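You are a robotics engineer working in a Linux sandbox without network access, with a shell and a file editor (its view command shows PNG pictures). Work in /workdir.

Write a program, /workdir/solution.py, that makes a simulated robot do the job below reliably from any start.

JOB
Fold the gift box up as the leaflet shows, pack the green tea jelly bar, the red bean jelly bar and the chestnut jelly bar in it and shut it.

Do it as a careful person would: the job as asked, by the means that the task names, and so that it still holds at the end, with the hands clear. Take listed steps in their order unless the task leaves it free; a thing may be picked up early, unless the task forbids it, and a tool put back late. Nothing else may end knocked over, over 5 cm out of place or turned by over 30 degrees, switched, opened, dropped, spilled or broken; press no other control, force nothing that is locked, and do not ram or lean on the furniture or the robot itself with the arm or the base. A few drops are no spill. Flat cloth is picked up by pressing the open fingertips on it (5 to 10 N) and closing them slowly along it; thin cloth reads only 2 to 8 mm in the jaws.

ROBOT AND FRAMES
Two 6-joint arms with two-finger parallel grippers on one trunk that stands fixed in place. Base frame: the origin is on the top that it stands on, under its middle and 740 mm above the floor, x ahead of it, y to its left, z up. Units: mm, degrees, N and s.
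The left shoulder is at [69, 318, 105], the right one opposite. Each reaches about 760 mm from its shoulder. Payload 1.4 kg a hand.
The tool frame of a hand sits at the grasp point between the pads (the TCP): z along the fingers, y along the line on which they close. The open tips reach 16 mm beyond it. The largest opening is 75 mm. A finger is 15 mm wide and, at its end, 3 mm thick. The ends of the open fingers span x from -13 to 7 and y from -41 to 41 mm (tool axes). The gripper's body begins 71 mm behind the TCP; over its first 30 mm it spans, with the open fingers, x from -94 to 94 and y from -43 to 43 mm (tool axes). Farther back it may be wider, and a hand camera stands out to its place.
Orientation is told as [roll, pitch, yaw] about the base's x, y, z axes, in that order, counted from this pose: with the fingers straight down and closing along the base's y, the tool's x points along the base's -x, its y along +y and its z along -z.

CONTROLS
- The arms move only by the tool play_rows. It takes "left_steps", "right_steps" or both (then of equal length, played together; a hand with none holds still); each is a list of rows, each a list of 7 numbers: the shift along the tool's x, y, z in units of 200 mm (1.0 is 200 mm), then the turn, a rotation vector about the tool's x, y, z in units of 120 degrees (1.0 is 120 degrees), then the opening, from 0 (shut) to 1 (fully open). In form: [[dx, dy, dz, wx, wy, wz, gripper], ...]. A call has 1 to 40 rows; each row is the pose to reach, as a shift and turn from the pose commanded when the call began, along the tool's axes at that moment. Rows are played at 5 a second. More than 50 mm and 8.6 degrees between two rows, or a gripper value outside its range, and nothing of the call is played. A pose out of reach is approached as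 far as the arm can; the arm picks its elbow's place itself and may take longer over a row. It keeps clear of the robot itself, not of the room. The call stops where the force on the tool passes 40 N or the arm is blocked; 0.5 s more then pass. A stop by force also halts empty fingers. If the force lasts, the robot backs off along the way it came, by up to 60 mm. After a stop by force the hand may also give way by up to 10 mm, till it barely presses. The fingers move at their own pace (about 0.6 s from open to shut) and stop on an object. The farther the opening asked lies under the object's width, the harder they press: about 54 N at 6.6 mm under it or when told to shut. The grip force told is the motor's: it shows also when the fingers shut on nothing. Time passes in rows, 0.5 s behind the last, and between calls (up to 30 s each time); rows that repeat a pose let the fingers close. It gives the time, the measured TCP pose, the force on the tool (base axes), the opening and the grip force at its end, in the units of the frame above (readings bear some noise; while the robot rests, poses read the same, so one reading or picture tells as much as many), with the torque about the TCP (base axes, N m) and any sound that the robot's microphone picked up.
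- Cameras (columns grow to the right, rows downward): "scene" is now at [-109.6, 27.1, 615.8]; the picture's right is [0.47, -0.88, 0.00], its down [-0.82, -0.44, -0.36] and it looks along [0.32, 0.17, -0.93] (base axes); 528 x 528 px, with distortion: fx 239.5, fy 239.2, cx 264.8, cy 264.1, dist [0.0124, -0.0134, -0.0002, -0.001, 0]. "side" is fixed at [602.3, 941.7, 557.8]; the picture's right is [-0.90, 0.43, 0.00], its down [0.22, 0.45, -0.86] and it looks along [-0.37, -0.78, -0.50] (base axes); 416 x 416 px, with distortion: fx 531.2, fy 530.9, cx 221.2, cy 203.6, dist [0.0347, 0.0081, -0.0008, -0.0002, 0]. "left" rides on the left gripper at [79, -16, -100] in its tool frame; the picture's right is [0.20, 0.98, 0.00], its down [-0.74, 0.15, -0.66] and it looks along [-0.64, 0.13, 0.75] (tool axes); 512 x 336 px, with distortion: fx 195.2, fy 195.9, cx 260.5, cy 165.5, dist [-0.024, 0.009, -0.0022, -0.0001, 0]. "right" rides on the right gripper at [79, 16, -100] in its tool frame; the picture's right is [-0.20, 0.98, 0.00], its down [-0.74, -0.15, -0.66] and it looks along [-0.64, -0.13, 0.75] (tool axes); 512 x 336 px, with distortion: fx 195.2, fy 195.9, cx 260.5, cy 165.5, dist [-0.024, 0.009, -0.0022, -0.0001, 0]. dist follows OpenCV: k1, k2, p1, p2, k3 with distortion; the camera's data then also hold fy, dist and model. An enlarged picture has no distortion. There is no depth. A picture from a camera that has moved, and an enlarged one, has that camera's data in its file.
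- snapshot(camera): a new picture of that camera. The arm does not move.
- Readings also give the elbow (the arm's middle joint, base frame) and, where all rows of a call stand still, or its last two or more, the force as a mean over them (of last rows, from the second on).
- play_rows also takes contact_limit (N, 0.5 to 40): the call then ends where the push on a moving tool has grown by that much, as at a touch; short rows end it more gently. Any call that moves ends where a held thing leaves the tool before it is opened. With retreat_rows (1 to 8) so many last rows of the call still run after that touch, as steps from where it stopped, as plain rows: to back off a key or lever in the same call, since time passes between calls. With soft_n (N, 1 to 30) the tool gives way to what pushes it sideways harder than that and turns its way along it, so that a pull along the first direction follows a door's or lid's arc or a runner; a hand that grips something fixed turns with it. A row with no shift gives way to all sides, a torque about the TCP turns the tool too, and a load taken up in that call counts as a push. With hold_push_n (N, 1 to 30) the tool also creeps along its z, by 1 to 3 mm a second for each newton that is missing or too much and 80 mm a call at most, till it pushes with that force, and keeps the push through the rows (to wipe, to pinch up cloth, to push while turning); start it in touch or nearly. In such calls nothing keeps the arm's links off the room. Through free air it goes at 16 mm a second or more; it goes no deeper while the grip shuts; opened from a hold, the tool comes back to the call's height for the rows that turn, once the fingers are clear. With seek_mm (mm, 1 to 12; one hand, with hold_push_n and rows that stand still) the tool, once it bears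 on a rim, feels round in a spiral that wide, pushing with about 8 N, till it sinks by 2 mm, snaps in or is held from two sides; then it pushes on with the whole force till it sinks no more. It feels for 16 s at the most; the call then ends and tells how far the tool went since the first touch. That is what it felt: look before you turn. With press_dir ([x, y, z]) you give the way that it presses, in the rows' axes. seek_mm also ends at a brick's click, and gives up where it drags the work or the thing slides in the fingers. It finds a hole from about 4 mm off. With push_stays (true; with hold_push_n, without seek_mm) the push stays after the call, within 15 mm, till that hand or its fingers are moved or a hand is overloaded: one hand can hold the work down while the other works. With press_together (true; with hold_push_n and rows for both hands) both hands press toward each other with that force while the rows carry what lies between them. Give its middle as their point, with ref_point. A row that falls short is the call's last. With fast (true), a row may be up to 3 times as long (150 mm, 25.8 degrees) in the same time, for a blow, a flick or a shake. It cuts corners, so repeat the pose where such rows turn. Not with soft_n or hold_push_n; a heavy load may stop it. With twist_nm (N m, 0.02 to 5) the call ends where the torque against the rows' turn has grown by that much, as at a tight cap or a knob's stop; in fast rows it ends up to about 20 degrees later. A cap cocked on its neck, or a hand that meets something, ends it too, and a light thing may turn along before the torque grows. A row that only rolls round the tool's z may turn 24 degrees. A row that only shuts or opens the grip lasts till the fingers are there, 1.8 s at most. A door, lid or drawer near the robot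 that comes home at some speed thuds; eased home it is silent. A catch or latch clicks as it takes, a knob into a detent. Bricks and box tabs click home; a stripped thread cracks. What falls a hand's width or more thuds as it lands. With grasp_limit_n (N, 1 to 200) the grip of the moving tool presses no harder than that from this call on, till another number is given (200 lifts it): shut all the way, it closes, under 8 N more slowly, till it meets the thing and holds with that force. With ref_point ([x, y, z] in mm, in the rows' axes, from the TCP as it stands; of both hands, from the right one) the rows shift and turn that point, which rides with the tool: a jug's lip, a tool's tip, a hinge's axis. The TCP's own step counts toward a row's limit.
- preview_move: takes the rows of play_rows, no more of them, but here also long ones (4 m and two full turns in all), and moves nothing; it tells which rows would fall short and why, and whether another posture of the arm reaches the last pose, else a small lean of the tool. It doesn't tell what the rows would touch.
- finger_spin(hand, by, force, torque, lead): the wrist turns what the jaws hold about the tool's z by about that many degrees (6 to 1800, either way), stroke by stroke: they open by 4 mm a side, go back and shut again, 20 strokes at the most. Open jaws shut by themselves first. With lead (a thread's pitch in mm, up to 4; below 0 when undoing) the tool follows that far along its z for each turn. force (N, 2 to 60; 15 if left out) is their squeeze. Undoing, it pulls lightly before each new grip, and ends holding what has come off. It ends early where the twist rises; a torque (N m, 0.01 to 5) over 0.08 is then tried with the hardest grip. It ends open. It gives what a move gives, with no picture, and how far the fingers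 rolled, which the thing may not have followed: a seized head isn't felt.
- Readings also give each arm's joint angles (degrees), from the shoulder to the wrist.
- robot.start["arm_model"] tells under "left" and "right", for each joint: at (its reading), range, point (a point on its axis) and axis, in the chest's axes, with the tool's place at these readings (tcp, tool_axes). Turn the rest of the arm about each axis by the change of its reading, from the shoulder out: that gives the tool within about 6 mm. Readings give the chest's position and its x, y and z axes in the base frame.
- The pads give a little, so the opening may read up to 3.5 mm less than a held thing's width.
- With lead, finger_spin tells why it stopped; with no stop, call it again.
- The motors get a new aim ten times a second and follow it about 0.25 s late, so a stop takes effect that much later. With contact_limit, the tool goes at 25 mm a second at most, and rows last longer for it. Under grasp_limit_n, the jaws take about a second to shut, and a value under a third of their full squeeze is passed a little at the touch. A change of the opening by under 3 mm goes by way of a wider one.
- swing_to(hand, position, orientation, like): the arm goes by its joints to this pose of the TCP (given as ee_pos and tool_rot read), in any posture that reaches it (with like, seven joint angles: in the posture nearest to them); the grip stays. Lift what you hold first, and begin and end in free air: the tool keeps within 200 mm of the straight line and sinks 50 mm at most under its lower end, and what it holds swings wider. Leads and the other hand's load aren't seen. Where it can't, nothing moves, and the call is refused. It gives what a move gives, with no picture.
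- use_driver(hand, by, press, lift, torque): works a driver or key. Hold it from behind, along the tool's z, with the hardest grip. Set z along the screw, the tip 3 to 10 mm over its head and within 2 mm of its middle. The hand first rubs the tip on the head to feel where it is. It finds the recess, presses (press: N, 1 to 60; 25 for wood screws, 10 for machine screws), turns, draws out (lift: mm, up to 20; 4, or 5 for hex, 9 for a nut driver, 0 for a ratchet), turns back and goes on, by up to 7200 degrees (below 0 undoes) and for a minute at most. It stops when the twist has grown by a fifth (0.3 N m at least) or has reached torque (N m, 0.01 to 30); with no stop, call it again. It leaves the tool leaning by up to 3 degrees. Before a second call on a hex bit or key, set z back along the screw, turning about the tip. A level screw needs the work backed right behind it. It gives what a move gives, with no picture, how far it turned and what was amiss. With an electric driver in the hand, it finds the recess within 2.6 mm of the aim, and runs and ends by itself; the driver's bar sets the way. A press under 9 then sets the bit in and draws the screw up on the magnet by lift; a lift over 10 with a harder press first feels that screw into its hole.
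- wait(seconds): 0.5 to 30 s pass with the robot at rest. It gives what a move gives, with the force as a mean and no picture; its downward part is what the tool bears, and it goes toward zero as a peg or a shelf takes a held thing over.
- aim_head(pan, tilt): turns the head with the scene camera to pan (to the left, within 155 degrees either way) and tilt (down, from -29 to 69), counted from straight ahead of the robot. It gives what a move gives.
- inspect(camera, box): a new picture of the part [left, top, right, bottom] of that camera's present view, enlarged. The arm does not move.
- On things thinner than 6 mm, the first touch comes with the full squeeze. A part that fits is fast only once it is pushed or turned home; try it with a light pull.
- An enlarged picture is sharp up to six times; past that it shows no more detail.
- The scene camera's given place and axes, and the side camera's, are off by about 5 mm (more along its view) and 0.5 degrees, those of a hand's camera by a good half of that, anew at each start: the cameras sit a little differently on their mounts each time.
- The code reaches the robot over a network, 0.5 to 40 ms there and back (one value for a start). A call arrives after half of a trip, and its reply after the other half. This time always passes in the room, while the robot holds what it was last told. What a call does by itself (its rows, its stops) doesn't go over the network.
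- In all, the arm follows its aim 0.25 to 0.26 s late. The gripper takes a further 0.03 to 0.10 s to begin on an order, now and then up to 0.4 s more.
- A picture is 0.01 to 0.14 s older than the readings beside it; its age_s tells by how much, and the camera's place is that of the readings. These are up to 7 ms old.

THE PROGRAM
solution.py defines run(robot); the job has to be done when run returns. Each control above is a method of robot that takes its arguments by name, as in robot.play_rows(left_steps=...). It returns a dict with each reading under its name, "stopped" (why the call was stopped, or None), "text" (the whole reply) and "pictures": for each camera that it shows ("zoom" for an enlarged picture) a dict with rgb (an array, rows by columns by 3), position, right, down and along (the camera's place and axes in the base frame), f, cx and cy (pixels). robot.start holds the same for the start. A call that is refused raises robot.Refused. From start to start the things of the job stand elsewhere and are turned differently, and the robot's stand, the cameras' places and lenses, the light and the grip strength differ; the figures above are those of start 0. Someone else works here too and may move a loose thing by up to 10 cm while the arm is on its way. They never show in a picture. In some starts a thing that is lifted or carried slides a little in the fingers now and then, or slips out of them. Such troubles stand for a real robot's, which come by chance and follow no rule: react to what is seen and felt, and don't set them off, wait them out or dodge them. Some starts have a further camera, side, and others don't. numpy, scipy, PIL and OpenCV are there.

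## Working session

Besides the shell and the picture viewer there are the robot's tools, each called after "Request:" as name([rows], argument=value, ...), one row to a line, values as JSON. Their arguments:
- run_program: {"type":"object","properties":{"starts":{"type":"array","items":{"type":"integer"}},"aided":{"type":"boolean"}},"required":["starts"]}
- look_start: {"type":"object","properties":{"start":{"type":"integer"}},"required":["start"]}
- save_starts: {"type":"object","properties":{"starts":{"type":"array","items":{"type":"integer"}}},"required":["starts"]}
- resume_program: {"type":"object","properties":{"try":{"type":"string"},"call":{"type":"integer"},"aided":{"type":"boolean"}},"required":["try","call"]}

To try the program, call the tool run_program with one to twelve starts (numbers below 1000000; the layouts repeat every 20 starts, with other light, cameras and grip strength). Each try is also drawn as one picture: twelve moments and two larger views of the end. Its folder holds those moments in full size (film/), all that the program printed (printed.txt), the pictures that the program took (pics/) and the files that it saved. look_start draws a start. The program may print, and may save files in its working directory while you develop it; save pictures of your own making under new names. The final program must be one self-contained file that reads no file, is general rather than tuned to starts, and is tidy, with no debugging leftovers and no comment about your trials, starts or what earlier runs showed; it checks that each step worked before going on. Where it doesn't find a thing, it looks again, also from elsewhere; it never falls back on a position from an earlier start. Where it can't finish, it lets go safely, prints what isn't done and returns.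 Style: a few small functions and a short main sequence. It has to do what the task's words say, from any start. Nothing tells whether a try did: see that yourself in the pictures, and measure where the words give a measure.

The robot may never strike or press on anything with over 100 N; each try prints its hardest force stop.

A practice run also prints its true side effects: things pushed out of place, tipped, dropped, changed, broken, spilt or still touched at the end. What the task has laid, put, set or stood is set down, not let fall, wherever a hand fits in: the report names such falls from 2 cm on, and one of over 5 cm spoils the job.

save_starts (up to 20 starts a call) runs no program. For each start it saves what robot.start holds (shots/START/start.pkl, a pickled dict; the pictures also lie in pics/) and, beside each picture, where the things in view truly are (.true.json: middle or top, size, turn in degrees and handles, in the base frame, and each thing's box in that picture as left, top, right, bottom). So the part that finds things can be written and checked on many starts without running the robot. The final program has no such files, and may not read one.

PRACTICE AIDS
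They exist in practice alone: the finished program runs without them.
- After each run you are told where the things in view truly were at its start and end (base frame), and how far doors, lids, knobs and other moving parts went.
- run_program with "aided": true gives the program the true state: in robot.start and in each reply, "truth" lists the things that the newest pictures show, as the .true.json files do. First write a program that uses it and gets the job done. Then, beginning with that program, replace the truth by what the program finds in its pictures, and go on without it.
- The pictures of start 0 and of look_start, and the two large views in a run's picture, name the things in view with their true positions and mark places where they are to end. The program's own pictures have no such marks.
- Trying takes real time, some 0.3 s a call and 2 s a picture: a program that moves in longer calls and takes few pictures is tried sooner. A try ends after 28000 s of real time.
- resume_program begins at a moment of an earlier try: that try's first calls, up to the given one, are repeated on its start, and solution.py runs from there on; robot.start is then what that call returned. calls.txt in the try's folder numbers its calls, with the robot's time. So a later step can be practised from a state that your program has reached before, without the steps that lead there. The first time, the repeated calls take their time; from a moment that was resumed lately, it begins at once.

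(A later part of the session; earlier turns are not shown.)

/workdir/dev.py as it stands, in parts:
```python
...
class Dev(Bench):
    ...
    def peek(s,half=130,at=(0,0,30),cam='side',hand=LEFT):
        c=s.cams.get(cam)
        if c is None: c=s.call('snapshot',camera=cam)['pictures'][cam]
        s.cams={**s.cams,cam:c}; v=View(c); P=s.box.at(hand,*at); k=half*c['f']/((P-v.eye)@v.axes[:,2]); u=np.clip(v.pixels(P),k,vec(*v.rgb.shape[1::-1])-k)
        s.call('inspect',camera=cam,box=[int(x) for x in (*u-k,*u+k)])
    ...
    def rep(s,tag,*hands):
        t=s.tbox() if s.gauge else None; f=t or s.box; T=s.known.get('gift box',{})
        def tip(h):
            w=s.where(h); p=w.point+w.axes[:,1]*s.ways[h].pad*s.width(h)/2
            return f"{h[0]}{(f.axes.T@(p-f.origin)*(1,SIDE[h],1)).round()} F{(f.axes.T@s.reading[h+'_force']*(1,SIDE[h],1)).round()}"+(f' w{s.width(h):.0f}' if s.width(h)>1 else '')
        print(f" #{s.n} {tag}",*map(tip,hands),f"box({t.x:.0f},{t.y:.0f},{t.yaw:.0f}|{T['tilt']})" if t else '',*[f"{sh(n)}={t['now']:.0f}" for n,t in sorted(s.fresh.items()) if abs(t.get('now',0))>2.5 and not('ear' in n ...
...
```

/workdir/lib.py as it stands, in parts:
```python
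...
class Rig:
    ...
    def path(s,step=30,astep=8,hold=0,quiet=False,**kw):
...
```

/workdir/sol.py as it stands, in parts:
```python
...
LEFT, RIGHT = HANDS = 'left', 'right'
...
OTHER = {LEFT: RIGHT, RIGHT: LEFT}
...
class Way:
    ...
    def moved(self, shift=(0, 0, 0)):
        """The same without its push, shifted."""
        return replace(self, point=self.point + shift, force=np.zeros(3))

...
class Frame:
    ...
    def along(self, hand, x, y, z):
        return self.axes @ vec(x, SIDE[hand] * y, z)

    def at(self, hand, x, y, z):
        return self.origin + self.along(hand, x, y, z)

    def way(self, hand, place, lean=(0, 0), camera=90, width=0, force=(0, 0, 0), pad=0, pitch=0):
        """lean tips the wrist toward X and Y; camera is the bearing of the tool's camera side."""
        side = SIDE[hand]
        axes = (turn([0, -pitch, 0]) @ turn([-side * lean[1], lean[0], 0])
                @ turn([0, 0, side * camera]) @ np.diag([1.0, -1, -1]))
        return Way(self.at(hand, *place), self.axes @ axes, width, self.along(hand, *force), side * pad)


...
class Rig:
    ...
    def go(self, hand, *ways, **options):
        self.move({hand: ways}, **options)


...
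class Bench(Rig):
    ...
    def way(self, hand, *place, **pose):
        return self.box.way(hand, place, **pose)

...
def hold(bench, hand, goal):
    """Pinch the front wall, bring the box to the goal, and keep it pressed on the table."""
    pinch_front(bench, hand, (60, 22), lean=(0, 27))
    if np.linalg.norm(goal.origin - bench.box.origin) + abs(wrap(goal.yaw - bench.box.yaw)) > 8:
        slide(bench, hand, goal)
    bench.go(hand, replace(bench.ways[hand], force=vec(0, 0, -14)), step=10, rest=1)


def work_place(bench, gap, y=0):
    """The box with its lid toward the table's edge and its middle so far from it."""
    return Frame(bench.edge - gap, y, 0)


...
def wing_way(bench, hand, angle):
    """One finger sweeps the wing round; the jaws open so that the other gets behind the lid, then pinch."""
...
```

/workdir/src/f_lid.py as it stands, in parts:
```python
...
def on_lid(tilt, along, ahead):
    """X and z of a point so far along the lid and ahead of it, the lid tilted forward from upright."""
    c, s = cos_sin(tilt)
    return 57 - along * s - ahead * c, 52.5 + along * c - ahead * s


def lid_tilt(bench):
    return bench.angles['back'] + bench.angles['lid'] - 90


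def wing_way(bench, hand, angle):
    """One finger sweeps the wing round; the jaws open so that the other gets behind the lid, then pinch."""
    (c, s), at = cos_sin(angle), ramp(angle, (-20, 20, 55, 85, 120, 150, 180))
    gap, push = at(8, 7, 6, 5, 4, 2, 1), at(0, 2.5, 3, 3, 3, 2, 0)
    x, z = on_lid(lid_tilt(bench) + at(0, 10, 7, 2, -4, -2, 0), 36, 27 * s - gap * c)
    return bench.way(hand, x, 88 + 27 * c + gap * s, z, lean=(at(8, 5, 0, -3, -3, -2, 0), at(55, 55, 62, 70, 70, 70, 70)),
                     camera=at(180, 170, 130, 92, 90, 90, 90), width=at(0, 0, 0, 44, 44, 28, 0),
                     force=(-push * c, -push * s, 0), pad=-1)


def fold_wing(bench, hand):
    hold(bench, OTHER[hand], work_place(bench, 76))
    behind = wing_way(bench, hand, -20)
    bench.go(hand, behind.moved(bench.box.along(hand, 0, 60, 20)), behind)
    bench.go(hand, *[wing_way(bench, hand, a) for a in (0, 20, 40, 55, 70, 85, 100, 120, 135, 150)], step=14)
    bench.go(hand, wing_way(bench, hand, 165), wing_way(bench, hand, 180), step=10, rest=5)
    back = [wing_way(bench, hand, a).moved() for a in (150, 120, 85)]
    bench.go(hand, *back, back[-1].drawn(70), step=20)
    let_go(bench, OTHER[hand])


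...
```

```bash
cd /workdir; sed -n 150,176p steps.py; sed -n 244,258p steps.py; cat runs/049*/printed.txt | grep -i -E "wing|pinch|rest" | cut -c1-260 | head -24; cat viz.py; cat mk.sh
```

```text
    W=lambda z,F=0: g.box.way(h,-10,92,z,(-5,0),90,0,(0,0,-F))
    g.go(**{h:[W(85),W(60)]}); g.go(**{h:[W(52,2),W(50,16)]},step=8,hold=2); g.rep('click',h); g.go(**{h:[W(56),W(85)]},step=15)
def onlid(phi,s,d,t=0):
    """(X,z) of a point s along the lid and d in front of it, lid closed by phi"""
    c,n=cs(phi); return 57-s*n-d*c,52.5+s*c-d*n
def wingway(g,h,a,s=38,d=29):
    c,n=cs(a); I=lambda *v: np.interp(a,[-20,20,55,85,120,150,180],v); t=I(8,7,6,5,4,2,1)
    X,z=onlid(I(0,10,7,2,-4,-2,0),s,d*n-t*c); N=I(0,2.5,3,3,3,2,0)
    return g.box.way(h,X,88+d*c+t*n,z,(I(8,5,0,-3,-3,-2,0),55),I(180,170,130,92,90,90,90),I(0,0,0,44,44,28,0),(-N*c,-N*n,0),-1)
def tuckway(g,h,phi,lam,w=0,d=26):
    X,z=onlid(phi,108.5,0); c,n=cs(lam)
    w_=g.box.way(h,X-d*n,40,z+d*c,w=w); w_.R=g.box.R@rv([0,-lam,0])@orient(0,35*SG[h],90*SG[h]); return w_
def forkway(g,h,phi,s,d,w):
    X,z=onlid(phi,s,d); w_=g.box.way(h,X,25+(s-78)*.4,z,(0,0),90,w,pad=-1); w_.R=g.box.R@rv([0,-phi,0])@orient(0,32*SG[h],90*SG[h]); return w_
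def shutway(g,h,phi,N=1.6,s=85):
    I=lambda *v: np.interp(phi,[-25,0,30,60,90],v); X,z=onlid(phi,s,-5); c,n=cs(phi)
    return g.box.way(h,X,55,z,(I(16,14,8,0,-5),I(58,55,40,25,15)),180,0,(-N*c,0,-N*n))
def along(w,d,**k): return w.but(-w.R[:,2]*d,F=(0,0,0),**k)
def wing(g,h):
    B=g.box; w=wingway(g,h,-20); out=w.but(B.R@A(0,SG[h]*60,20))
    g.go(**{h:[out,w]})
    for As in ((0,20,40),(55,70,85),(100,120,135,150)):
        g.go(**{h:[wingway(g,h,a) for a in As]},step=14); g.rep(f'wing{As[-1]}',h); look(g,'side',150)
    g.go(**{h:[wingway(g,h,a) for a in (165,180)]},step=10,hold=5); g.rep('pinch',h)
    w=wingway(g,h,85).but(F=(0,0,0))
    g.go(**{h:[wingway(g,h,a).but(F=(0,0,0)) for a in (150,120)]+[w,along(w,70)]},step=20); g.rep('rest',h)
def tuck(g,h):
    g.go(**{h:[W(80,18,38),W(78,2,0)]},step=12,hold=2); g.rep('pinch',h); g.call('wait',seconds=12)
    g.go(**{h:[W(80,18,38),W(92,27,52),W(110,30,60),W(125,30,60),along(W(125,30,60),40)]},step=20); g.rep('rest',h); look(g,'side',170)
def wingway(g,h,a,s=36,d=27):
    c,n=cs(a); I=lambda *v: np.interp(a,[-20,20,55,85,120,150,180],v); t=I(8,7,6,5,4,2,1)
    X,z=onlid(I(0,10,7,2,-4,-2,0),s,d*n-t*c); N=I(0,2.5,3,3,3,2,0)
    return g.box.way(h,X,88+d*c+t*n,z,(I(8,5,0,-3,-3,-2,0),I(55,55,62,70,70,70,70)),I(180,170,130,92,90,90,90),I(0,0,0,44,44,28,0),(-N*c,-N*n,0),-1)
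def wing(g,h):
    B=g.box; w=wingway(g,h,-20); out=w.but(B.R@A(0,SG[h]*60,20))
    g.go(**{h:[out,w]})
    for As in ((0,20,40,55,70,85),(100,120,135,150)):
        g.go(**{h:[wingway(g,h,a) for a in As]},step=14); g.rep(f'wing{As[-1]}',h)
    g.go(**{h:[wingway(g,h,a) for a in (165,180)]},step=10,hold=5); g.rep('pinch',h)
    w=wingway(g,h,85).but(F=(0,0,0))
    g.go(**{h:[wingway(g,h,a).but(F=(0,0,0)) for a in (150,120)]+[w,along(w,70)]},step=20); g.rep('rest',h)
def tuckway(g,h,phi,th,w=0,Y=56,r=32):
#165 wing40: r tip[ 36. 111.  90.] F[ 1. -0. -0.] g42 box(270,-38,1|-180,0) Linner=91 Llidwing=35 Louter=90 Lwalltop=89 Rinner=90 Router=90 Rwalltop=89 front=89
#168 wing85: r tip[26. 89. 95.] F[1. 2. 1.] w44 box(270,-38,3|-180,3) Linner=91 Llidwing=105 Louter=90 Lwalltop=89 Rinner=90 Router=90 Rwalltop=89 front=92
#170 wing150: r tip[47. 62. 93.] F[-1.  1.  0.] w28 box(270,-38,3|-180,2) Linner=91 Llidwing=168 Lwalltop=89 Rinner=90 Router=90 Rwalltop=89 front=91 lid=-5
#172 pinch: r tip[52. 60. 91.] F[ 0.  4. -0.] w5 g55 box(270,-38,2|-180,1) Linner=90 Llidwing=172 Lwalltop=89 Rinner=90 Router=90 Rwalltop=89 front=90 lid=2
#173 rest: r tip[ 23. 151. 129.] F[-1. -1. -0.] w44 box(270,-38,2|-180,1) Llidwing=95 Louter=90 Lwalltop=89 Rinner=90 Router=90 Rwalltop=89 back=88 front=90
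#179 grab: r tip[-57.  58.  24.] F[ 0. -0. 15.] w1 g54 box(271,-37,2|-179,1) Linner=90 Llidwing=95 Louter=90 Lwalltop=89 Rinner=90 back=88 front=90
#181 wing40: l tip[ 31. 114.  96.] F[ 3.  0. -0.] g39 box(271,-37,2|-179,1) Linner=90 Louter=90 Lwalltop=89 Rinner=90 Rlidwing=48 Router=90 Rwalltop=89 front=90
#183 wing85: l tip[ 23.  92. 100.] F[2. 2. 2.] w44 box(271,-38,2|-179,1) Linner=90 Louter=90 Lwalltop=89 Rinner=90 Rlidwing=86 Router=90 Rwalltop=89 front=91
#185 wing150: l tip[ 48.  66. 100.] F[-2.  3.  0.] w29 box(272,-38,2|-180,1) Linner=90 Louter=90 Lwalltop=89 Rinner=90 Rlidwing=142 Rwalltop=89 front=90 lid=-4
#187 pinch: l tip[ 57.  65. 102.] F[0. 8. 2.] w4 g54 box(273,-39,1|-181,0) Linner=90 Louter=90 Lwalltop=89 Rinner=90 Rlidwing=172 Rwalltop=89 front=90 lid=4
#188 rest: l tip[ 24. 154. 133.] F[ 1. -1. -0.] w44 box(273,-39,1|-180,0) Linner=90 Llidwing=95 Louter=90 Lwalltop=89 Rlidwing=94 Rwalltop=89 back=87 front=90
#190 grip: l tip[ 49.  41. 193.] F[-1.  0.  1.] w1 g54 box(272,-39,1|-180,0) Linner=90 Llidwing=95 Louter=90 Lwalltop=89 Rlidwing=94 back=87 front=89 lid=5 tuckflap=13
#192 bent: l tip[102.  44. 144.] F[-2.  2.  1.] w1 g54 box(273,-40,1|-181,0) Linner=90 Louter=90 Lwalltop=89 Rlidwing=94 Rwalltop=89 back=84 front=89 lid=-34 tuckflap=114
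#194 back: l tip[ 61.  42. 179.] F[ 0. -2.  0.] g54 box(273,-40,1|-181,0) Linner=90 Llidwing=95 Louter=89 Lwalltop=89 Rlidwing=94 back=84 front=89 lid=-7 tuckflap=64
#196 rest: l tip[ 31.  68. 205.] F[ 0. -1.  0.] w40 box(273,-40,1|-181,0) Linner=90 Llidwing=95 Louter=89 Lwalltop=89 Rlidwing=94 back=84 front=89 lid=-11 tuckflap=60
#199 fork: l tip[ 49.  27. 138.] F[ 1. -1.  1.] w40 box(273,-40,1|-181,0) Linner=90 Louter=89 Lwalltop=89 Rlidwing=94 Rwalltop=89 back=84 front=89 lid=-8 tuckflap=60
#201 pinch: l tip[ 70.  27. 135.] F[ 1.  1. -1.] w2 g8 box(273,-40,1|-180,0) Linner=90 Llidwing=95 Louter=90 Lwalltop=89 Rlidwing=94 Rwalltop=89 front=90 lid=-3 tuckflap=2
#203 dwell: l tip[ 41.  29. 134.] F[1. 0. 1.] w2 g7 box(273,-39,1|-180,0) Linner=90 Llidwing=95 Louter=90 Lwalltop=89 Rlidwing=94 Rwalltop=89 front=90 lid=16 tuckflap=3
#204 rest: l tip[ 19.  61. 204.] F[-1.  1. -2.] w56 box(273,-39,1|-180,0) Linner=90 Llidwing=95 Louter=90 Lwalltop=89 Rlidwing=94 back=87 front=90 lid=2 tuckflap=20
#209 stop: r tip[-54.  48.  49.] F[ 1. -0. 11.] g41 box(273,-39,1|-180,0) Linner=90 Llidwing=95 Louter=90 Lwalltop=89 Rlidwing=94 back=87 front=90 tuckflap=20
#211 shut30: l tip[ 12.  59. 132.] F[ 2. -0.  1.] g42 box(254,-38,18|-175,17) Linner=90 Louter=90 Lwalltop=89 Rlidwing=94 Rwalltop=89 front=90 tuckflap=21
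#213 shut50: l tip[-11.  60. 113.] F[ 2. -1.  0.] g41 box(214,-41,1|-157,0) Linner=90 Llidwing=94 Louter=90 Lwalltop=89 Rlidwing=94 back=87 front=90 lid=3 tuckflap=21
#216 shut68: l tip[-24.  61.  90.] F[ 1. -1.  0.] g41 box(206,-45,1|-154,0) Linner=90 Llidwing=94 Louter=90 Lwalltop=89 Rlidwing=94 Rwalltop=89 back=87 lid=3 tuckflap=21
#218 shut: l tip[-29.  60.  62.] F[-0.  1.  0.] g41 box(196,-56,1|-150,0) Linner=90 Llidwing=94 Louter=90 Lwalltop=89 Rinner=90 Rlidwing=94 Rwalltop=89 back=87 lid=3
import numpy as np, json, cv2, sys, glob
from PIL import Image
def load(p):
    c=json.load(open(p.replace('.png','.json'))); c['rgb']=np.array(Image.open(p).convert('RGB')); return c
def project(c,P):
    P=np.asarray(P,float)-np.array(c['position'])
    x=P@np.array(c['right']); y=P@np.array(c['down']); z=P@np.array(c['along'])
    x=x/z;y=y/z
    if 'dist' in c:
        k1,k2,p1,p2,k3=c['dist']; r=x*x+y*y; k=1+k1*r+k2*r*r+k3*r**3
        x,y=x*k+2*p1*x*y+p2*(r+2*x*x),y*k+p1*(r+2*y*y)+2*p2*x*y
    return np.stack([c['f']*x+c['cx'],c.get('fy',c['f'])*y+c['cy']],-1)
def tile(paths,out,cols=3,h=528):
    ims=[np.array(Image.open(p).convert('RGB')) if isinstance(p,str) else p for p in paths]
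    ims=[cv2.resize(i,(int(i.shape[1]*h/i.shape[0]),h),interpolation=cv2.INTER_AREA if i.shape[0]>h else cv2.INTER_CUBIC) for i in ims]
    for i,p in zip(ims,paths):
        if isinstance(p,str): cv2.putText(i,p.split('/')[-1][:-4],(4,16),0,0.5,(255,255,0),1)
    rows=[np.hstack(ims[i:i+cols]) for i in range(0,len(ims),cols)]
    W=max(r.shape[1] for r in rows)
    Image.fromarray(np.vstack([np.pad(r,((0,0),(0,W-r.shape[1]),(0,0))) for r in rows])).save(out)
if __name__=='__main__':
    d=sorted(glob.glob('runs/*'))[-1] if sys.argv[1]=='last' else glob.glob('runs/'+sys.argv[1]+'*')[0]
    cols=int(sys.argv[2]); h=int(sys.argv[3])
    ps=[p for p in sorted(glob.glob(d+'/pics/*.png')) if '/000_' not in p]
    if len(sys.argv)>4: ps=eval('ps['+sys.argv[4]+']')
    print(d,len(ps)); tile(ps,'tmp/a.png',cols,h)
def overlay(c,polys,k=2,col=(255,0,255)):
    im=cv2.resize(c['rgb'],None,fx=k,fy=k,interpolation=cv2.INTER_CUBIC)
    for P in polys:
        Q=np.vstack([np.linspace(P[i],P[(i+1)%len(P)],6) for i in range(len(P))])
        if (((Q-c['position'])@np.array(c['along']))<10).any(): continue
        cv2.polylines(im,[np.int32((project(c,Q)*k+(k-1)/2)*16)],True,col,1,cv2.LINE_AA,4)
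    return im
#!/bin/sh
cd /workdir; cat src/*.py > sol.py
```

```bash
cd /workdir; ls runs/067_start20/pics | head -5; ls runs/066_start2*/pics | grep side; cat > solution.py <<'E'
import sys; sys.path.insert(0,'/workdir')
import dev, sol
from sol import *
def wing(b,hand=RIGHT):
    hold(b, OTHER[hand], work_place(b, 76)); b.rep('hold',OTHER[hand])
    behind = wing_way(b, hand, -20)
    b.go(hand, behind.moved(b.box.along(hand, 0, 60, 20)), behind, rest=1); b.rep('behind',hand)
    for As in ((0,),(20,),(40,),(55,),(70,85)):
        b.go(hand, *[wing_way(b, hand, a) for a in As], step=14); b.peek(90,(50,90,90),'scene',hand); b.rep(f'a{As[-1]}',hand)
def run(robot):
    dev.run(robot,steps=[None]*11+[wing],source='067*')
E
```

```text
151_zoom.json
151_zoom.png
181_zoom.json
181_zoom.png
208_zoom.json
000_side.json
000_side.png
000_side.json
000_side.png
000_side.json
000_side.png
000_side.json
000_side.png
```

Request:
resume_program(try="067_start20", call=235, aided=true)

```text
start 20: the program ran to its end; ended at 496 s after 16 calls; force stops 0; side effects: gift front is still touched; gift right dust is still touched; gift left inner is still touched; picture: runs/068_start20/film.png
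truly, at the start (base frame, mm): gift box middle [205.0, 98.0, 1.0], turned 85.0 degrees; green tea jelly bar middle [217.0, 413.0, 13.0], turned 3.0 degrees; gift box inside top [201.0, 98.0, 2.0], turned 85.0 degrees; red bean jelly bar middle [217.0, 485.0, 13.0], turned -4.0 degrees; chestnut jelly bar middle [217.0, 557.0, 13.0], turned 2.0 degrees; sweets tray middle [217.0, 485.0, 6.0], turned 0.0 degrees; gift box left front ear middle [275.0, -26.0, 1.0], turned to -0.0 degrees (shut 90.0, open 0.0); gift box left inner wall middle [190.0, -80.0, 1.0], turned to 0.0 degrees (shut 90.0, open 0.0); gift box left wall top middle [192.0, -52.0, 1.0], turned to 0.0 degrees (shut 90.0, open 0.0); gift box left outer wall middle [195.0, -24.0, 1.0], turned to -0.0 degrees (shut 90.0, open 0.0); gift box right inner wall middle [221.0, 275.0, 1.0], turned to 0.0 degrees (shut 90.0, open 0.0); gift box right wall top middle [218.0, 248.0, 1.0], turned to 0.0 degrees (shut 90.0, open 0.0); gift box left back ear middle [115.0, -13.0, 1.0], turned to 0.0 degrees (shut 90.0, open 0.0); gift box front wall middle [287.0, 91.0, 1.0], turned to 0.0 degrees (shut 90.0, open 0.0); gift box right outer wall middle [216.0, 219.0, 1.0], turned to 0.0 degrees (shut 90.0, open 0.0); gift box right back ear middle [135.0, 222.0, 1.0], turned to 0.0 degrees (shut 90.0, open 0.0)
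truly, at the end (base frame, mm): gift box middle [267.0, 1.0, 1.0], turned -89.0 degrees; green tea jelly bar middle [256.0, -39.0, 11.0], turned -2.0 degrees; gift box inside top [271.0, 1.0, 2.0], turned -89.0 degrees; red bean jelly bar middle [253.0, 2.0, 11.0], turned 2.0 degrees; chestnut jelly bar middle [263.0, 48.0, 11.0], turned 1.0 degrees; gift box right lid wing middle [307.0, -88.0, 110.0], turned to 84.4 degrees (shut 90.0, open 0.0); gift box left front ear middle [234.0, 94.0, 26.0], turned to 89.5 degrees (shut 90.0, open 0.0); gift box left inner wall middle [266.0, 92.0, 27.0], turned to 87.0 degrees (shut 90.0, open 0.0); gift box left outer wall middle [265.0, 97.0, 27.0], turned to 89.5 degrees (shut 90.0, open 0.0); gift box left wall top middle [265.0, 95.0, 53.0], turned to 92.2 degrees (shut 90.0, open 0.0); gift box right wall top middle [268.0, -93.0, 53.0], turned to 89.7 degrees (shut 90.0, open 0.0); gift box front wall middle [210.0, 0.0, 27.0], turned to 89.3 degrees (shut 90.0, open 0.0); gift box right back ear middle [300.0, -92.0, 26.0], turned to 89.5 degrees (shut 90.0, open 0.0); gift box right outer wall middle [268.0, -95.0, 27.0], turned to 89.5 degrees (shut 90.0, open 0.0); gift box right inner wall middle [268.0, -90.0, 28.0], turned to 90.0 degrees (shut 90.0, open 0.0); gift box left back ear middle [298.0, 95.0, 26.0], turned to 89.5 degrees (shut 90.0, open 0.0)
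truly, parts that move: gift box left front ear turns from 90 (shut) to 0 (open) degrees: -0 at the start, -0 to 90 on the way, 89.5 at the end; gift box left inner wall turns from 90 (shut) to 0 (open) degrees: 0 at the start, 0 to 98.5 on the way, 87 at the end; gift box left wall top turns from 90 (shut) to 0 (open) degrees: 0 at the start, -0.4 to 102.6 on the way, 92.2 at the end; gift box left outer wall turns from 90 (shut) to 0 (open) degrees: -0 at the start, -0 to 90.5 on the way, 89.5 at the end; gift box right inner wall turns from 90 (shut) to 0 (open) degrees: 0 at the start, 0 to 96.7 on the way, 90 at the end; gift box right wall top turns from 90 (shut) to 0 (open) degrees: 0 at the start, 0 to 103.6 on the way, 89.7 at the end; gift box left back ear turns from 90 (shut) to 0 (open) degrees: 0 at the start, 0 to 90 on the way, 89.5 at the end; gift box front wall turns from 90 (shut) to 0 (open) degrees: 0 at the start, 0 to 91.8 on the way, 89.3 at the end
from /workdir/runs/067_start20/st_480.7.pkl 1
== 11 wing (call 235, 481 s) #239 hold l[-58.  65.  19.] F[ 0.  1. 10.] w1 box(270,-0,1|0) back=88 front=89 Llin=87 Lrim=92 Lside=90
 #240 behind r[ 74. 112.  85.] F[1. 0. 0.] box(270,-0,1|0) front=89 Llin=87 Lrim=92 Lside=90 Rlin=90 Rrim=90 Rside=90
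 #243 a0 r[ 58. 116.  88.] F[-1. -1.  0.] box(270,-0,1|0) front=89 Llin=87 Lrim=92 Lside=90 Rlin=90 Rrim=90 Rside=90 Rwing=9
 #245 a20 r[ 43. 115.  88.] F[2. 2. 1.] box(270,-0,1|0) front=89 Llin=87 Lrim=92 Lside=90 Rlin=90 Rrim=90 Rside=90 Rwing=31
 #247 a40 r[ 31. 110.  88.] F[ 2.  1. -0.] box(270,-0,1|0) front=89 Llin=87 Lrim=92 Lside=90 Rlin=90 Rrim=90 Rside=90 Rwing=53
 #249 a55 r[ 26. 105.  90.] F[3. 1. 0.] box(270,-0,1|0) front=89 Llin=87 Lrim=92 Lside=90 Rlin=90 Rrim=90 Rside=90 Rwing=61
 #251 a85 r[23. 94. 92.] F[ 0. -0. -2.] w44 box(270,-0,1|0) front=89 Llin=87 Lrim=92 Lside=90 Rlin=90 Rrim=90 Rside=90 Rwing=84
== end (call 251, 496 s) clicks 4
```

```bash
cd /workdir; python3 viz.py 068 3 400; cat > solution.py <<'E'
import sys; sys.path.insert(0,'/workdir')
import dev, sol
from sol import *
def wing(b,hand=RIGHT):
    hold(b, OTHER[hand], work_place(b, 76)); b.rep('hold',OTHER[hand])
    behind = wing_way(b, hand, -20)
    b.go(hand, behind.moved(b.box.along(hand, 0, 60, 20)), behind); b.rep('behind',hand)
    for As in ((0,20,40,55,70,85),(100,),(120,),(135,),(150,),(165,180)):
        b.go(hand, *[wing_way(b, hand, a) for a in As], step=14); b.rep(f'a{As[-1]}',hand); b.peek(90,(50,90,90),'scene',hand); b.rep('')
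def run(robot):
    dev.run(robot,steps=[None]*11+[wing],source='067*')
E
```

```text
runs/068_start20 7
```

View /workdir/tmp/a.png

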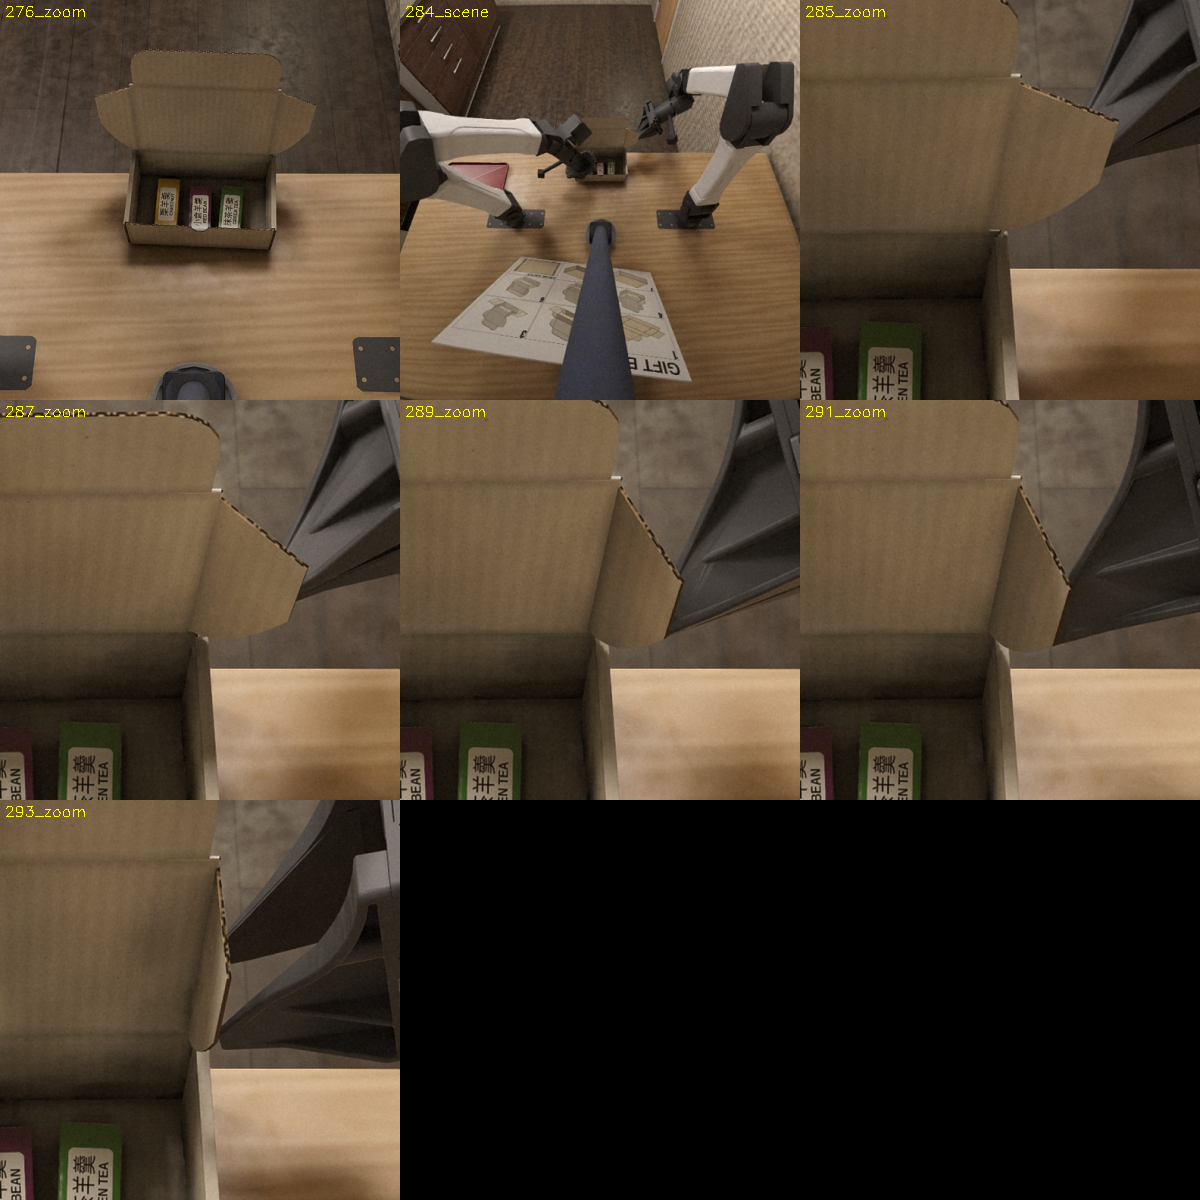

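Request:
resume_program(try="067_start20", call=235, aided=true)

```text
start 20: the program ran to its end; ended at 498 s after 18 calls; force stops 0; side effects: gift front is still touched; gift lid is still touched; gift right dust is still touched; gift left inner is still touched; picture: runs/069_start20/film.png
truly, at the start (base frame, mm): gift box middle [205.0, 98.0, 1.0], turned 85.0 degrees; green tea jelly bar middle [217.0, 413.0, 13.0], turned 3.0 degrees; gift box inside top [201.0, 98.0, 2.0], turned 85.0 degrees; red bean jelly bar middle [217.0, 485.0, 13.0], turned -4.0 degrees; chestnut jelly bar middle [217.0, 557.0, 13.0], turned 2.0 degrees; sweets tray middle [217.0, 485.0, 6.0], turned 0.0 degrees; gift box left front ear middle [275.0, -26.0, 1.0], turned to -0.0 degrees (shut 90.0, open 0.0); gift box left inner wall middle [190.0, -80.0, 1.0], turned to 0.0 degrees (shut 90.0, open 0.0); gift box left wall top middle [192.0, -52.0, 1.0], turned to 0.0 degrees (shut 90.0, open 0.0); gift box left outer wall middle [195.0, -24.0, 1.0], turned to -0.0 degrees (shut 90.0, open 0.0); gift box right inner wall middle [221.0, 275.0, 1.0], turned to 0.0 degrees (shut 90.0, open 0.0); gift box right wall top middle [218.0, 248.0, 1.0], turned to 0.0 degrees (shut 90.0, open 0.0); gift box left back ear middle [115.0, -13.0, 1.0], turned to 0.0 degrees (shut 90.0, open 0.0); gift box front wall middle [287.0, 91.0, 1.0], turned to 0.0 degrees (shut 90.0, open 0.0); gift box right outer wall middle [216.0, 219.0, 1.0], turned to 0.0 degrees (shut 90.0, open 0.0); gift box right back ear middle [135.0, 222.0, 1.0], turned to 0.0 degrees (shut 90.0, open 0.0)
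truly, at the end (base frame, mm): gift box middle [267.0, 1.0, 1.0], turned -89.0 degrees; green tea jelly bar middle [256.0, -39.0, 11.0], turned -2.0 degrees; gift box inside top [271.0, 1.0, 2.0], turned -89.0 degrees; red bean jelly bar middle [253.0, 2.0, 11.0], turned 2.0 degrees; chestnut jelly bar middle [263.0, 48.0, 11.0], turned 1.0 degrees; gift box right lid wing middle [322.0, -66.0, 110.0], turned to 172.0 degrees (shut 90.0, open 0.0); gift box left inner wall middle [265.0, 92.0, 27.0], turned to 87.0 degrees (shut 90.0, open 0.0); gift box left outer wall middle [265.0, 97.0, 27.0], turned to 89.5 degrees (shut 90.0, open 0.0); gift box left wall top middle [265.0, 95.0, 53.0], turned to 92.2 degrees (shut 90.0, open 0.0); gift box right wall top middle [268.0, -93.0, 53.0], turned to 89.7 degrees (shut 90.0, open 0.0); gift box front wall middle [210.0, 0.0, 27.0], turned to 89.3 degrees (shut 90.0, open 0.0); gift box right back ear middle [301.0, -92.0, 27.0], turned to 89.5 degrees (shut 90.0, open 0.0); gift box lid middle [324.0, 2.0, 108.0], turned to 3.6 degrees (shut 90.0, open 0.0); gift box right inner wall middle [268.0, -90.0, 28.0], turned to 90.0 degrees (shut 90.0, open 0.0); gift box right outer wall middle [268.0, -95.0, 27.0], turned to 89.5 degrees (shut 90.0, open 0.0); gift box back wall middle [324.0, 2.0, 27.0], turned to 87.4 degrees (shut 90.0, open 0.0)
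truly, parts that move: gift box left front ear turns from 90 (shut) to 0 (open) degrees: -0 at the start, -0 to 89.5 on the way, 89.5 at the end; gift box left inner wall turns from 90 (shut) to 0 (open) degrees: 0 at the start, 0 to 90 on the way, 87 at the end; gift box left wall top turns from 90 (shut) to 0 (open) degrees: 0 at the start, 0 to 92.3 on the way, 92.2 at the end; gift box left outer wall turns from 90 (shut) to 0 (open) degrees: -0 at the start, -0 to 89.5 on the way, 89.5 at the end; gift box right inner wall turns from 90 (shut) to 0 (open) degrees: 0 at the start, 0 to 90.1 on the way, 90 at the end; gift box right wall top turns from 90 (shut) to 0 (open) degrees: 0 at the start, 0 to 89.8 on the way, 89.7 at the end; gift box left back ear turns from 90 (shut) to 0 (open) degrees: 0 at the start, 0 to 89.5 on the way, 89.5 at the end; gift box front wall turns from 90 (shut) to 0 (open) degrees: 0 at the start, 0 to 89.3 on the way, 89.3 at the end
from /workdir/runs/067_start20/st_480.7.pkl 1
== 11 wing (call 235, 481 s) #239 hold l[-58.  64.  19.] F[ 0.  0. 11.] w1 box(270,-0,1|0) back=88 front=89 Llin=87 Lrim=92 Lside=90 Rlin=90
 #240 behind r[ 74. 112.  84.] F[1. 0. 1.] box(270,-0,1|0) front=89 Llin=87 Lrim=92 Lside=90 Rlin=90 Rrim=90 Rside=90
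 #241 a85 r[23. 92. 92.] F[1. 1. 1.] w44 box(270,-0,1|0) front=89 Llin=87 Lrim=92 Lside=90 Rlin=90 Rrim=90 Rside=90 Rwing=87
 #243  box(270,-0,1|0) front=89 Llin=87 Lrim=92 Lside=90 Rlin=90 Rrim=90 Rside=90 Rwing=87
 #244 a100 r[26. 86. 93.] F[-0.  2.  1.] w44 box(270,-0,1|0) front=89 Llin=87 Lrim=92 Lside=90 Rlin=90 Rrim=90 Rside=90 Rwing=97
 #245  box(270,-0,1|0) front=89 Llin=87 Lrim=92 Lside=90 Rlin=90 Rrim=90 Rside=90 Rwing=97
 #246 a120 r[34. 78. 95.] F[-2.  1.  0.] w44 box(270,-0,1|0) front=89 Llin=87 Lrim=92 Lside=90 Rlin=90 Rrim=90 Rside=90 Rwing=112
 #247  box(270,-0,1|0) front=89 Llin=87 Lrim=92 Lside=90 Rlin=90 Rrim=90 Rside=90 Rwing=112
 #248 a135 r[38. 72. 94.] F[-1.  1. -1.] w36 box(270,-0,1|0) front=89 Llin=87 Lrim=92 Lside=90 lid=-4 Rlin=90 Rrim=90 Rwing=123
 #249  box(270,-0,1|0) front=89 Llin=87 Lrim=92 Lside=90 lid=-4 Rlin=90 Rrim=90 Rwing=123
 #250 a150 r[45. 68. 93.] F[-2.  1.  0.] w28 box(270,-0,1|0) front=89 Llin=87 Lrim=92 Lside=90 lid=-4 Rlin=90 Rrim=90 Rwing=139
 #251  box(270,-0,1|0) front=89 Llin=87 Lrim=92 Lside=90 lid=-4 Rlin=90 Rrim=90 Rwing=139
 #252 a180 r[55. 65. 92.] F[-1.  5.  2.] w4 box(270,-0,1|0) front=89 Llin=87 Lrim=92 Lside=90 lid=4 Rlin=90 Rrim=90 Rwing=172
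 #253  box(270,-0,1|0) front=89 Llin=87 Lrim=92 Lside=90 lid=4 Rlin=90 Rrim=90 Rwing=172
== end (call 253, 498 s) clicks 4
```

```bash
cd /workdir; python3 viz.py 069 3 400 '2:'
```

```text
runs/069_start20 6
```

View /workdir/tmp/a.png

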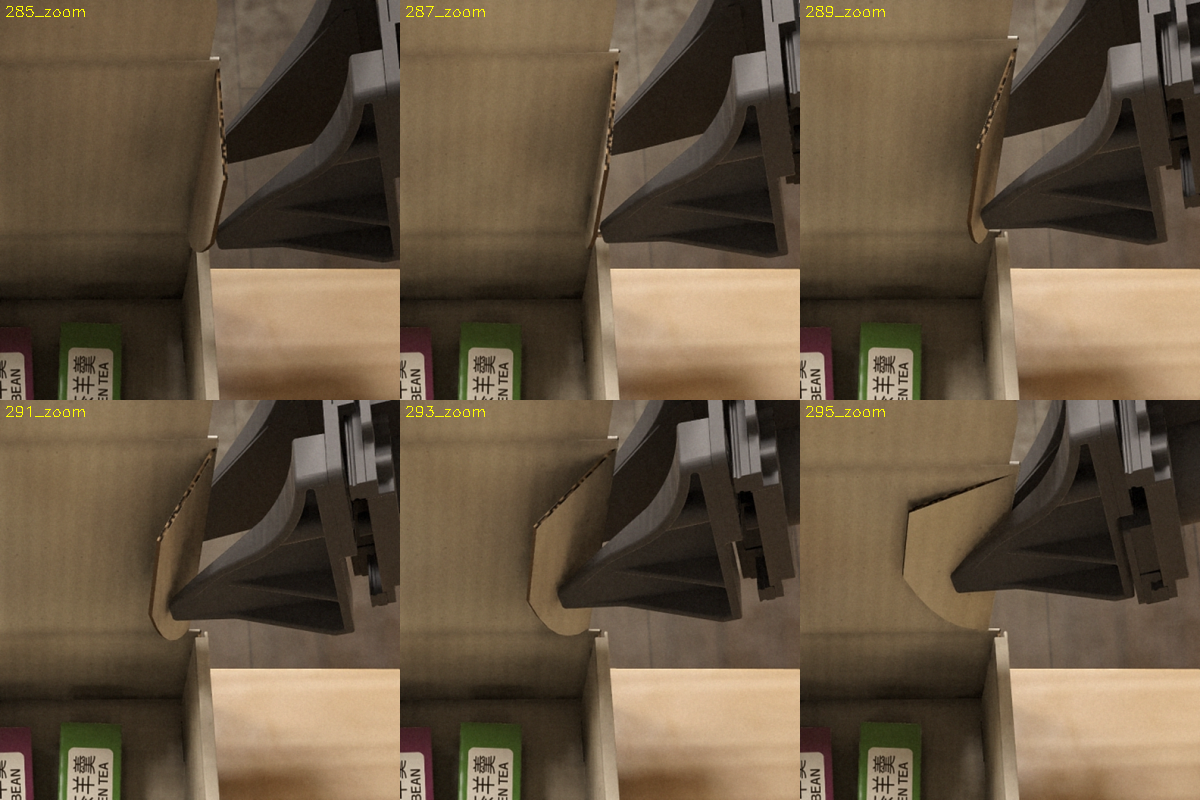

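```bash
cd /workdir; python3 - <<'E'
import re
p='src/f_lid.py'; s=open(p).read()
s=s.replace("""    gap, push = at(8, 7, 6, 5, 4, 2, 1), at(0, 2.5, 3, 3, 3, 2, 0)
    x, z = on_lid(lid_tilt(bench) + at(0, 10, 7, 2, -4, -2, 0), 36, 27 * s - gap * c)
    return bench.way(hand, x, 88 + 27 * c + gap * s, z,""","""    gap, push, reach = at(8, 7, 6, 5, 3, 1, 1), at(0, 2.5, 3, 3.3, 3.3, 2, 0), at(28, 28, 26, 24, 25, 27, 28)
    x, z = on_lid(lid_tilt(bench) + at(0, 9, 6, 1, -4, -3, 0), at(41, 41, 46, 51, 51, 51, 51), reach * s - gap * c)
    return bench.way(hand, x, 88 + reach * c + gap * s, z,""")
s=s.replace("""    bench.go(hand, *[wing_way(bench, hand, a) for a in (0, 20, 40, 55, 70, 85, 100, 120, 135, 150)], step=14)
""","""    bench.go(hand, *[wing_way(bench, hand, a) for a in (0, 20, 40, 55, 70, 85)], step=14)
    bench.go(hand, *[wing_way(bench, hand, a) for a in (100, 120, 135, 150)], step=14)
""")
open(p,'w').write(s)
E
./mk.sh; cat > solution.py <<'E'
import sys; sys.path.insert(0,'/workdir')
import dev
def run(robot):
    dev.run(robot,source='067*',verbose=('fold_wing','fold_tuck','shut_lid'))
E
```

```text
(no output)
```

Request:
resume_program(try="067_start20", call=235, aided=true)

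```text
start 20: the program ran to its end; ended at 645 s after 67 calls; force stops 0; side effects: none; picture: runs/070_start20/film.png
truly, at the start (base frame, mm): gift box middle [205.0, 98.0, 1.0], turned 85.0 degrees; green tea jelly bar middle [217.0, 413.0, 13.0], turned 3.0 degrees; gift box inside top [201.0, 98.0, 2.0], turned 85.0 degrees; red bean jelly bar middle [217.0, 485.0, 13.0], turned -4.0 degrees; chestnut jelly bar middle [217.0, 557.0, 13.0], turned 2.0 degrees; sweets tray middle [217.0, 485.0, 6.0], turned 0.0 degrees; gift box left front ear middle [275.0, -26.0, 1.0], turned to -0.0 degrees (shut 90.0, open 0.0); gift box left inner wall middle [190.0, -80.0, 1.0], turned to 0.0 degrees (shut 90.0, open 0.0); gift box left wall top middle [192.0, -52.0, 1.0], turned to 0.0 degrees (shut 90.0, open 0.0); gift box left outer wall middle [195.0, -24.0, 1.0], turned to -0.0 degrees (shut 90.0, open 0.0); gift box right inner wall middle [221.0, 275.0, 1.0], turned to 0.0 degrees (shut 90.0, open 0.0); gift box right wall top middle [218.0, 248.0, 1.0], turned to 0.0 degrees (shut 90.0, open 0.0); gift box left back ear middle [115.0, -13.0, 1.0], turned to 0.0 degrees (shut 90.0, open 0.0); gift box front wall middle [287.0, 91.0, 1.0], turned to 0.0 degrees (shut 90.0, open 0.0); gift box right outer wall middle [216.0, 219.0, 1.0], turned to 0.0 degrees (shut 90.0, open 0.0); gift box right back ear middle [135.0, 222.0, 1.0], turned to 0.0 degrees (shut 90.0, open 0.0)
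truly, at the end (base frame, mm): gift box middle [255.0, -31.0, 1.0], turned -89.0 degrees; green tea jelly bar middle [243.0, -72.0, 11.0], turned -2.0 degrees; gift box inside top [259.0, -31.0, 2.0], turned -89.0 degrees; red bean jelly bar middle [242.0, -30.0, 11.0], turned 2.0 degrees; chestnut jelly bar middle [250.0, 16.0, 11.0], turned 1.0 degrees; gift box right wall top middle [256.0, -125.0, 53.0], turned to 89.5 degrees (shut 90.0, open 0.0); gift box right back ear middle [289.0, -124.0, 27.0], turned to 89.5 degrees (shut 90.0, open 0.0); gift box right outer wall middle [256.0, -127.0, 27.0], turned to 89.5 degrees (shut 90.0, open 0.0); gift box right lid wing middle [256.0, -117.0, 41.0], turned to 94.0 degrees (shut 90.0, open 0.0); gift box right inner wall middle [256.0, -122.0, 28.0], turned to 89.7 degrees (shut 90.0, open 0.0); gift box left wall top middle [253.0, 63.0, 53.0], turned to 91.7 degrees (shut 90.0, open 0.0); gift box left outer wall middle [253.0, 65.0, 27.0], turned to 89.5 degrees (shut 90.0, open 0.0); gift box left lid wing middle [253.0, 55.0, 41.0], turned to 94.1 degrees (shut 90.0, open 0.0); gift box left inner wall middle [253.0, 60.0, 27.0], turned to 87.5 degrees (shut 90.0, open 0.0); gift box left front ear middle [221.0, 62.0, 26.0], turned to 89.5 degrees (shut 90.0, open 0.0); sweets tray middle [217.0, 485.0, 6.0], turned 0.0 degrees
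truly, parts that move: gift box left front ear turns from 90 (shut) to 0 (open) degrees: -0 at the start, -0 to 89.5 on the way, 89.5 at the end; gift box left inner wall turns from 90 (shut) to 0 (open) degrees: 0 at the start, 0 to 90 on the way, 87.5 at the end; gift box left wall top turns from 90 (shut) to 0 (open) degrees: 0 at the start, 0 to 92.5 on the way, 91.7 at the end; gift box left outer wall turns from 90 (shut) to 0 (open) degrees: -0 at the start, -0 to 89.5 on the way, 89.5 at the end; gift box right inner wall turns from 90 (shut) to 0 (open) degrees: 0 at the start, 0 to 90.1 on the way, 89.7 at the end; gift box right wall top turns from 90 (shut) to 0 (open) degrees: 0 at the start, 0 to 89.8 on the way, 89.5 at the end; gift box left back ear turns from 90 (shut) to 0 (open) degrees: 0 at the start, 0 to 89.5 on the way, 89.5 at the end; gift box front wall turns from 90 (shut) to 0 (open) degrees: 0 at the start, 0 to 89.6 on the way, 89.4 at the end
41 Rlin=90 Rrim=90 Rside=90 Rwing=94 tuck=132
 #268 fold_tuck:1067 l[ 76.  12. 173.] F[ 0. -2.  0.] w1 box(263,-38,0|0) back=84 front=90 Lrim=92 Lwing=94 lid=-14 Rlin=90 Rrim=90 Rside=90 Rwing=94 tuck=73
 #269 fold_tuck:1068 l[ 75.  13. 171.] F[ 0.  0. -2.] w34 box(263,-38,0|0) back=84 front=90 Lrim=92 Lwing=94 lid=-15 Rlin=90 Rrim=90 Rside=90 Rwing=94 tuck=73
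 #270 fold_tuck:1069 l[ 41.  42. 195.] F[-0. -0.  0.] w34 box(263,-38,0|0) back=84 front=90 Lrim=92 Lwing=94 lid=-15 Rlin=90 Rrim=90 Rside=90 Rwing=94 tuck=73
 #274 look (262,-37,-0) err(-1,1,0) front=90 back=81 lid=-3/-15 tuck=52/73
fold_tuck: not right: ['tuck']
 #278 fold_tuck:1064 l[ 82.  14. 190.] F[-1.  1. -1.] w56 box(263,-38,0|0) back=84 front=90 Lwing=94 lid=-15 Rlin=90 Rrim=90 Rside=90 Rwing=94 tuck=73
 #279 fold_tuck:1065 l[ 82.  14. 189.] F[-0.  1.  0.] box(263,-38,0|0) back=84 front=90 Lwing=94 lid=-15 Rlin=90 Rrim=90 Rside=90 Rwing=94 tuck=73
 #280 fold_tuck:1066 l[116.  15. 133.] F[-0.  0.  2.] box(263,-38,0|0) back=84 front=90 Lwing=94 lid=-47 Rlin=90 Rrim=90 Rside=90 Rwing=94 tuck=131
 #281 fold_tuck:1067 l[ 76.  14. 172.] F[-0.  1. -1.] box(263,-38,0|0) back=84 front=90 Lrim=92 Lwing=94 lid=-17 Rlin=90 Rrim=90 Rside=90 Rwing=94 tuck=88
 #282 fold_tuck:1068 l[ 76.  13. 175.] F[ 0. -1.  2.] w34 box(263,-38,0|0) back=84 front=90 Lrim=92 Lwing=94 lid=-13 Rlin=90 Rrim=90 Rside=90 Rwing=94 tuck=112
 #283 fold_tuck:1069 l[ 45.  44. 198.] F[ 0. -0. -1.] w34 box(263,-38,0|0) back=84 front=90 Lrim=92 Lwing=94 lid=-18 Rlin=90 Rrim=90 Rside=90 Rwing=94 tuck=76
 #287 look (262,-37,-0) err(-1,1,0) front=90 back=86 lid=-20/-18 tuck=76/76
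== 14 shut_lid (call 287, 600 s) #291 shut_lid:1094 l[ 83.   8. 201.] F[-3.  3. -1.] w56 box(265,-38,0|0) back=84 front=90 Lwing=94 lid=-19 Rlin=90 Rrim=90 Rside=90 Rwing=94 tuck=76
 #292 shut_lid:1095 l[ 30.   7. 149.] F[ 3. -2.  2.] w37 box(265,-38,0|0) back=84 front=90 Lrim=92 Lwing=94 Rlin=90 Rrim=90 Rside=90 Rwing=94 tuck=121
 #296 shut_lid:1100 r[66. 29. -8.] F[ 0. -0.  9.] box(265,-38,0|0) back=84 front=90 Lrim=92 Lwing=94 lid=16 Rlin=90 Rrim=90 Rside=90 Rwing=94 tuck=123
 #297 shut_lid:1101 l[-38.   6.  66.] F[ 0. -0.  2.] w37 box(265,-39,0|0) back=86 front=90 Lrim=92 Lwing=94 lid=69 Rlin=90 Rside=90 Rwing=94 tuck=125
 #298 shut_lid:1104 l[-14.   8.  67.] F[-1.  3. 10.] w70 box(263,-39,1|0) back=86 front=90 Lrim=92 Lwing=94 lid=86 Rlin=90 Rside=90 Rwing=94 tuck=91
 #302 look (256,-32,1) err(-2,1,0) front=90 back=87 lid=86
== end (call 302, 645 s) clicks 4
```

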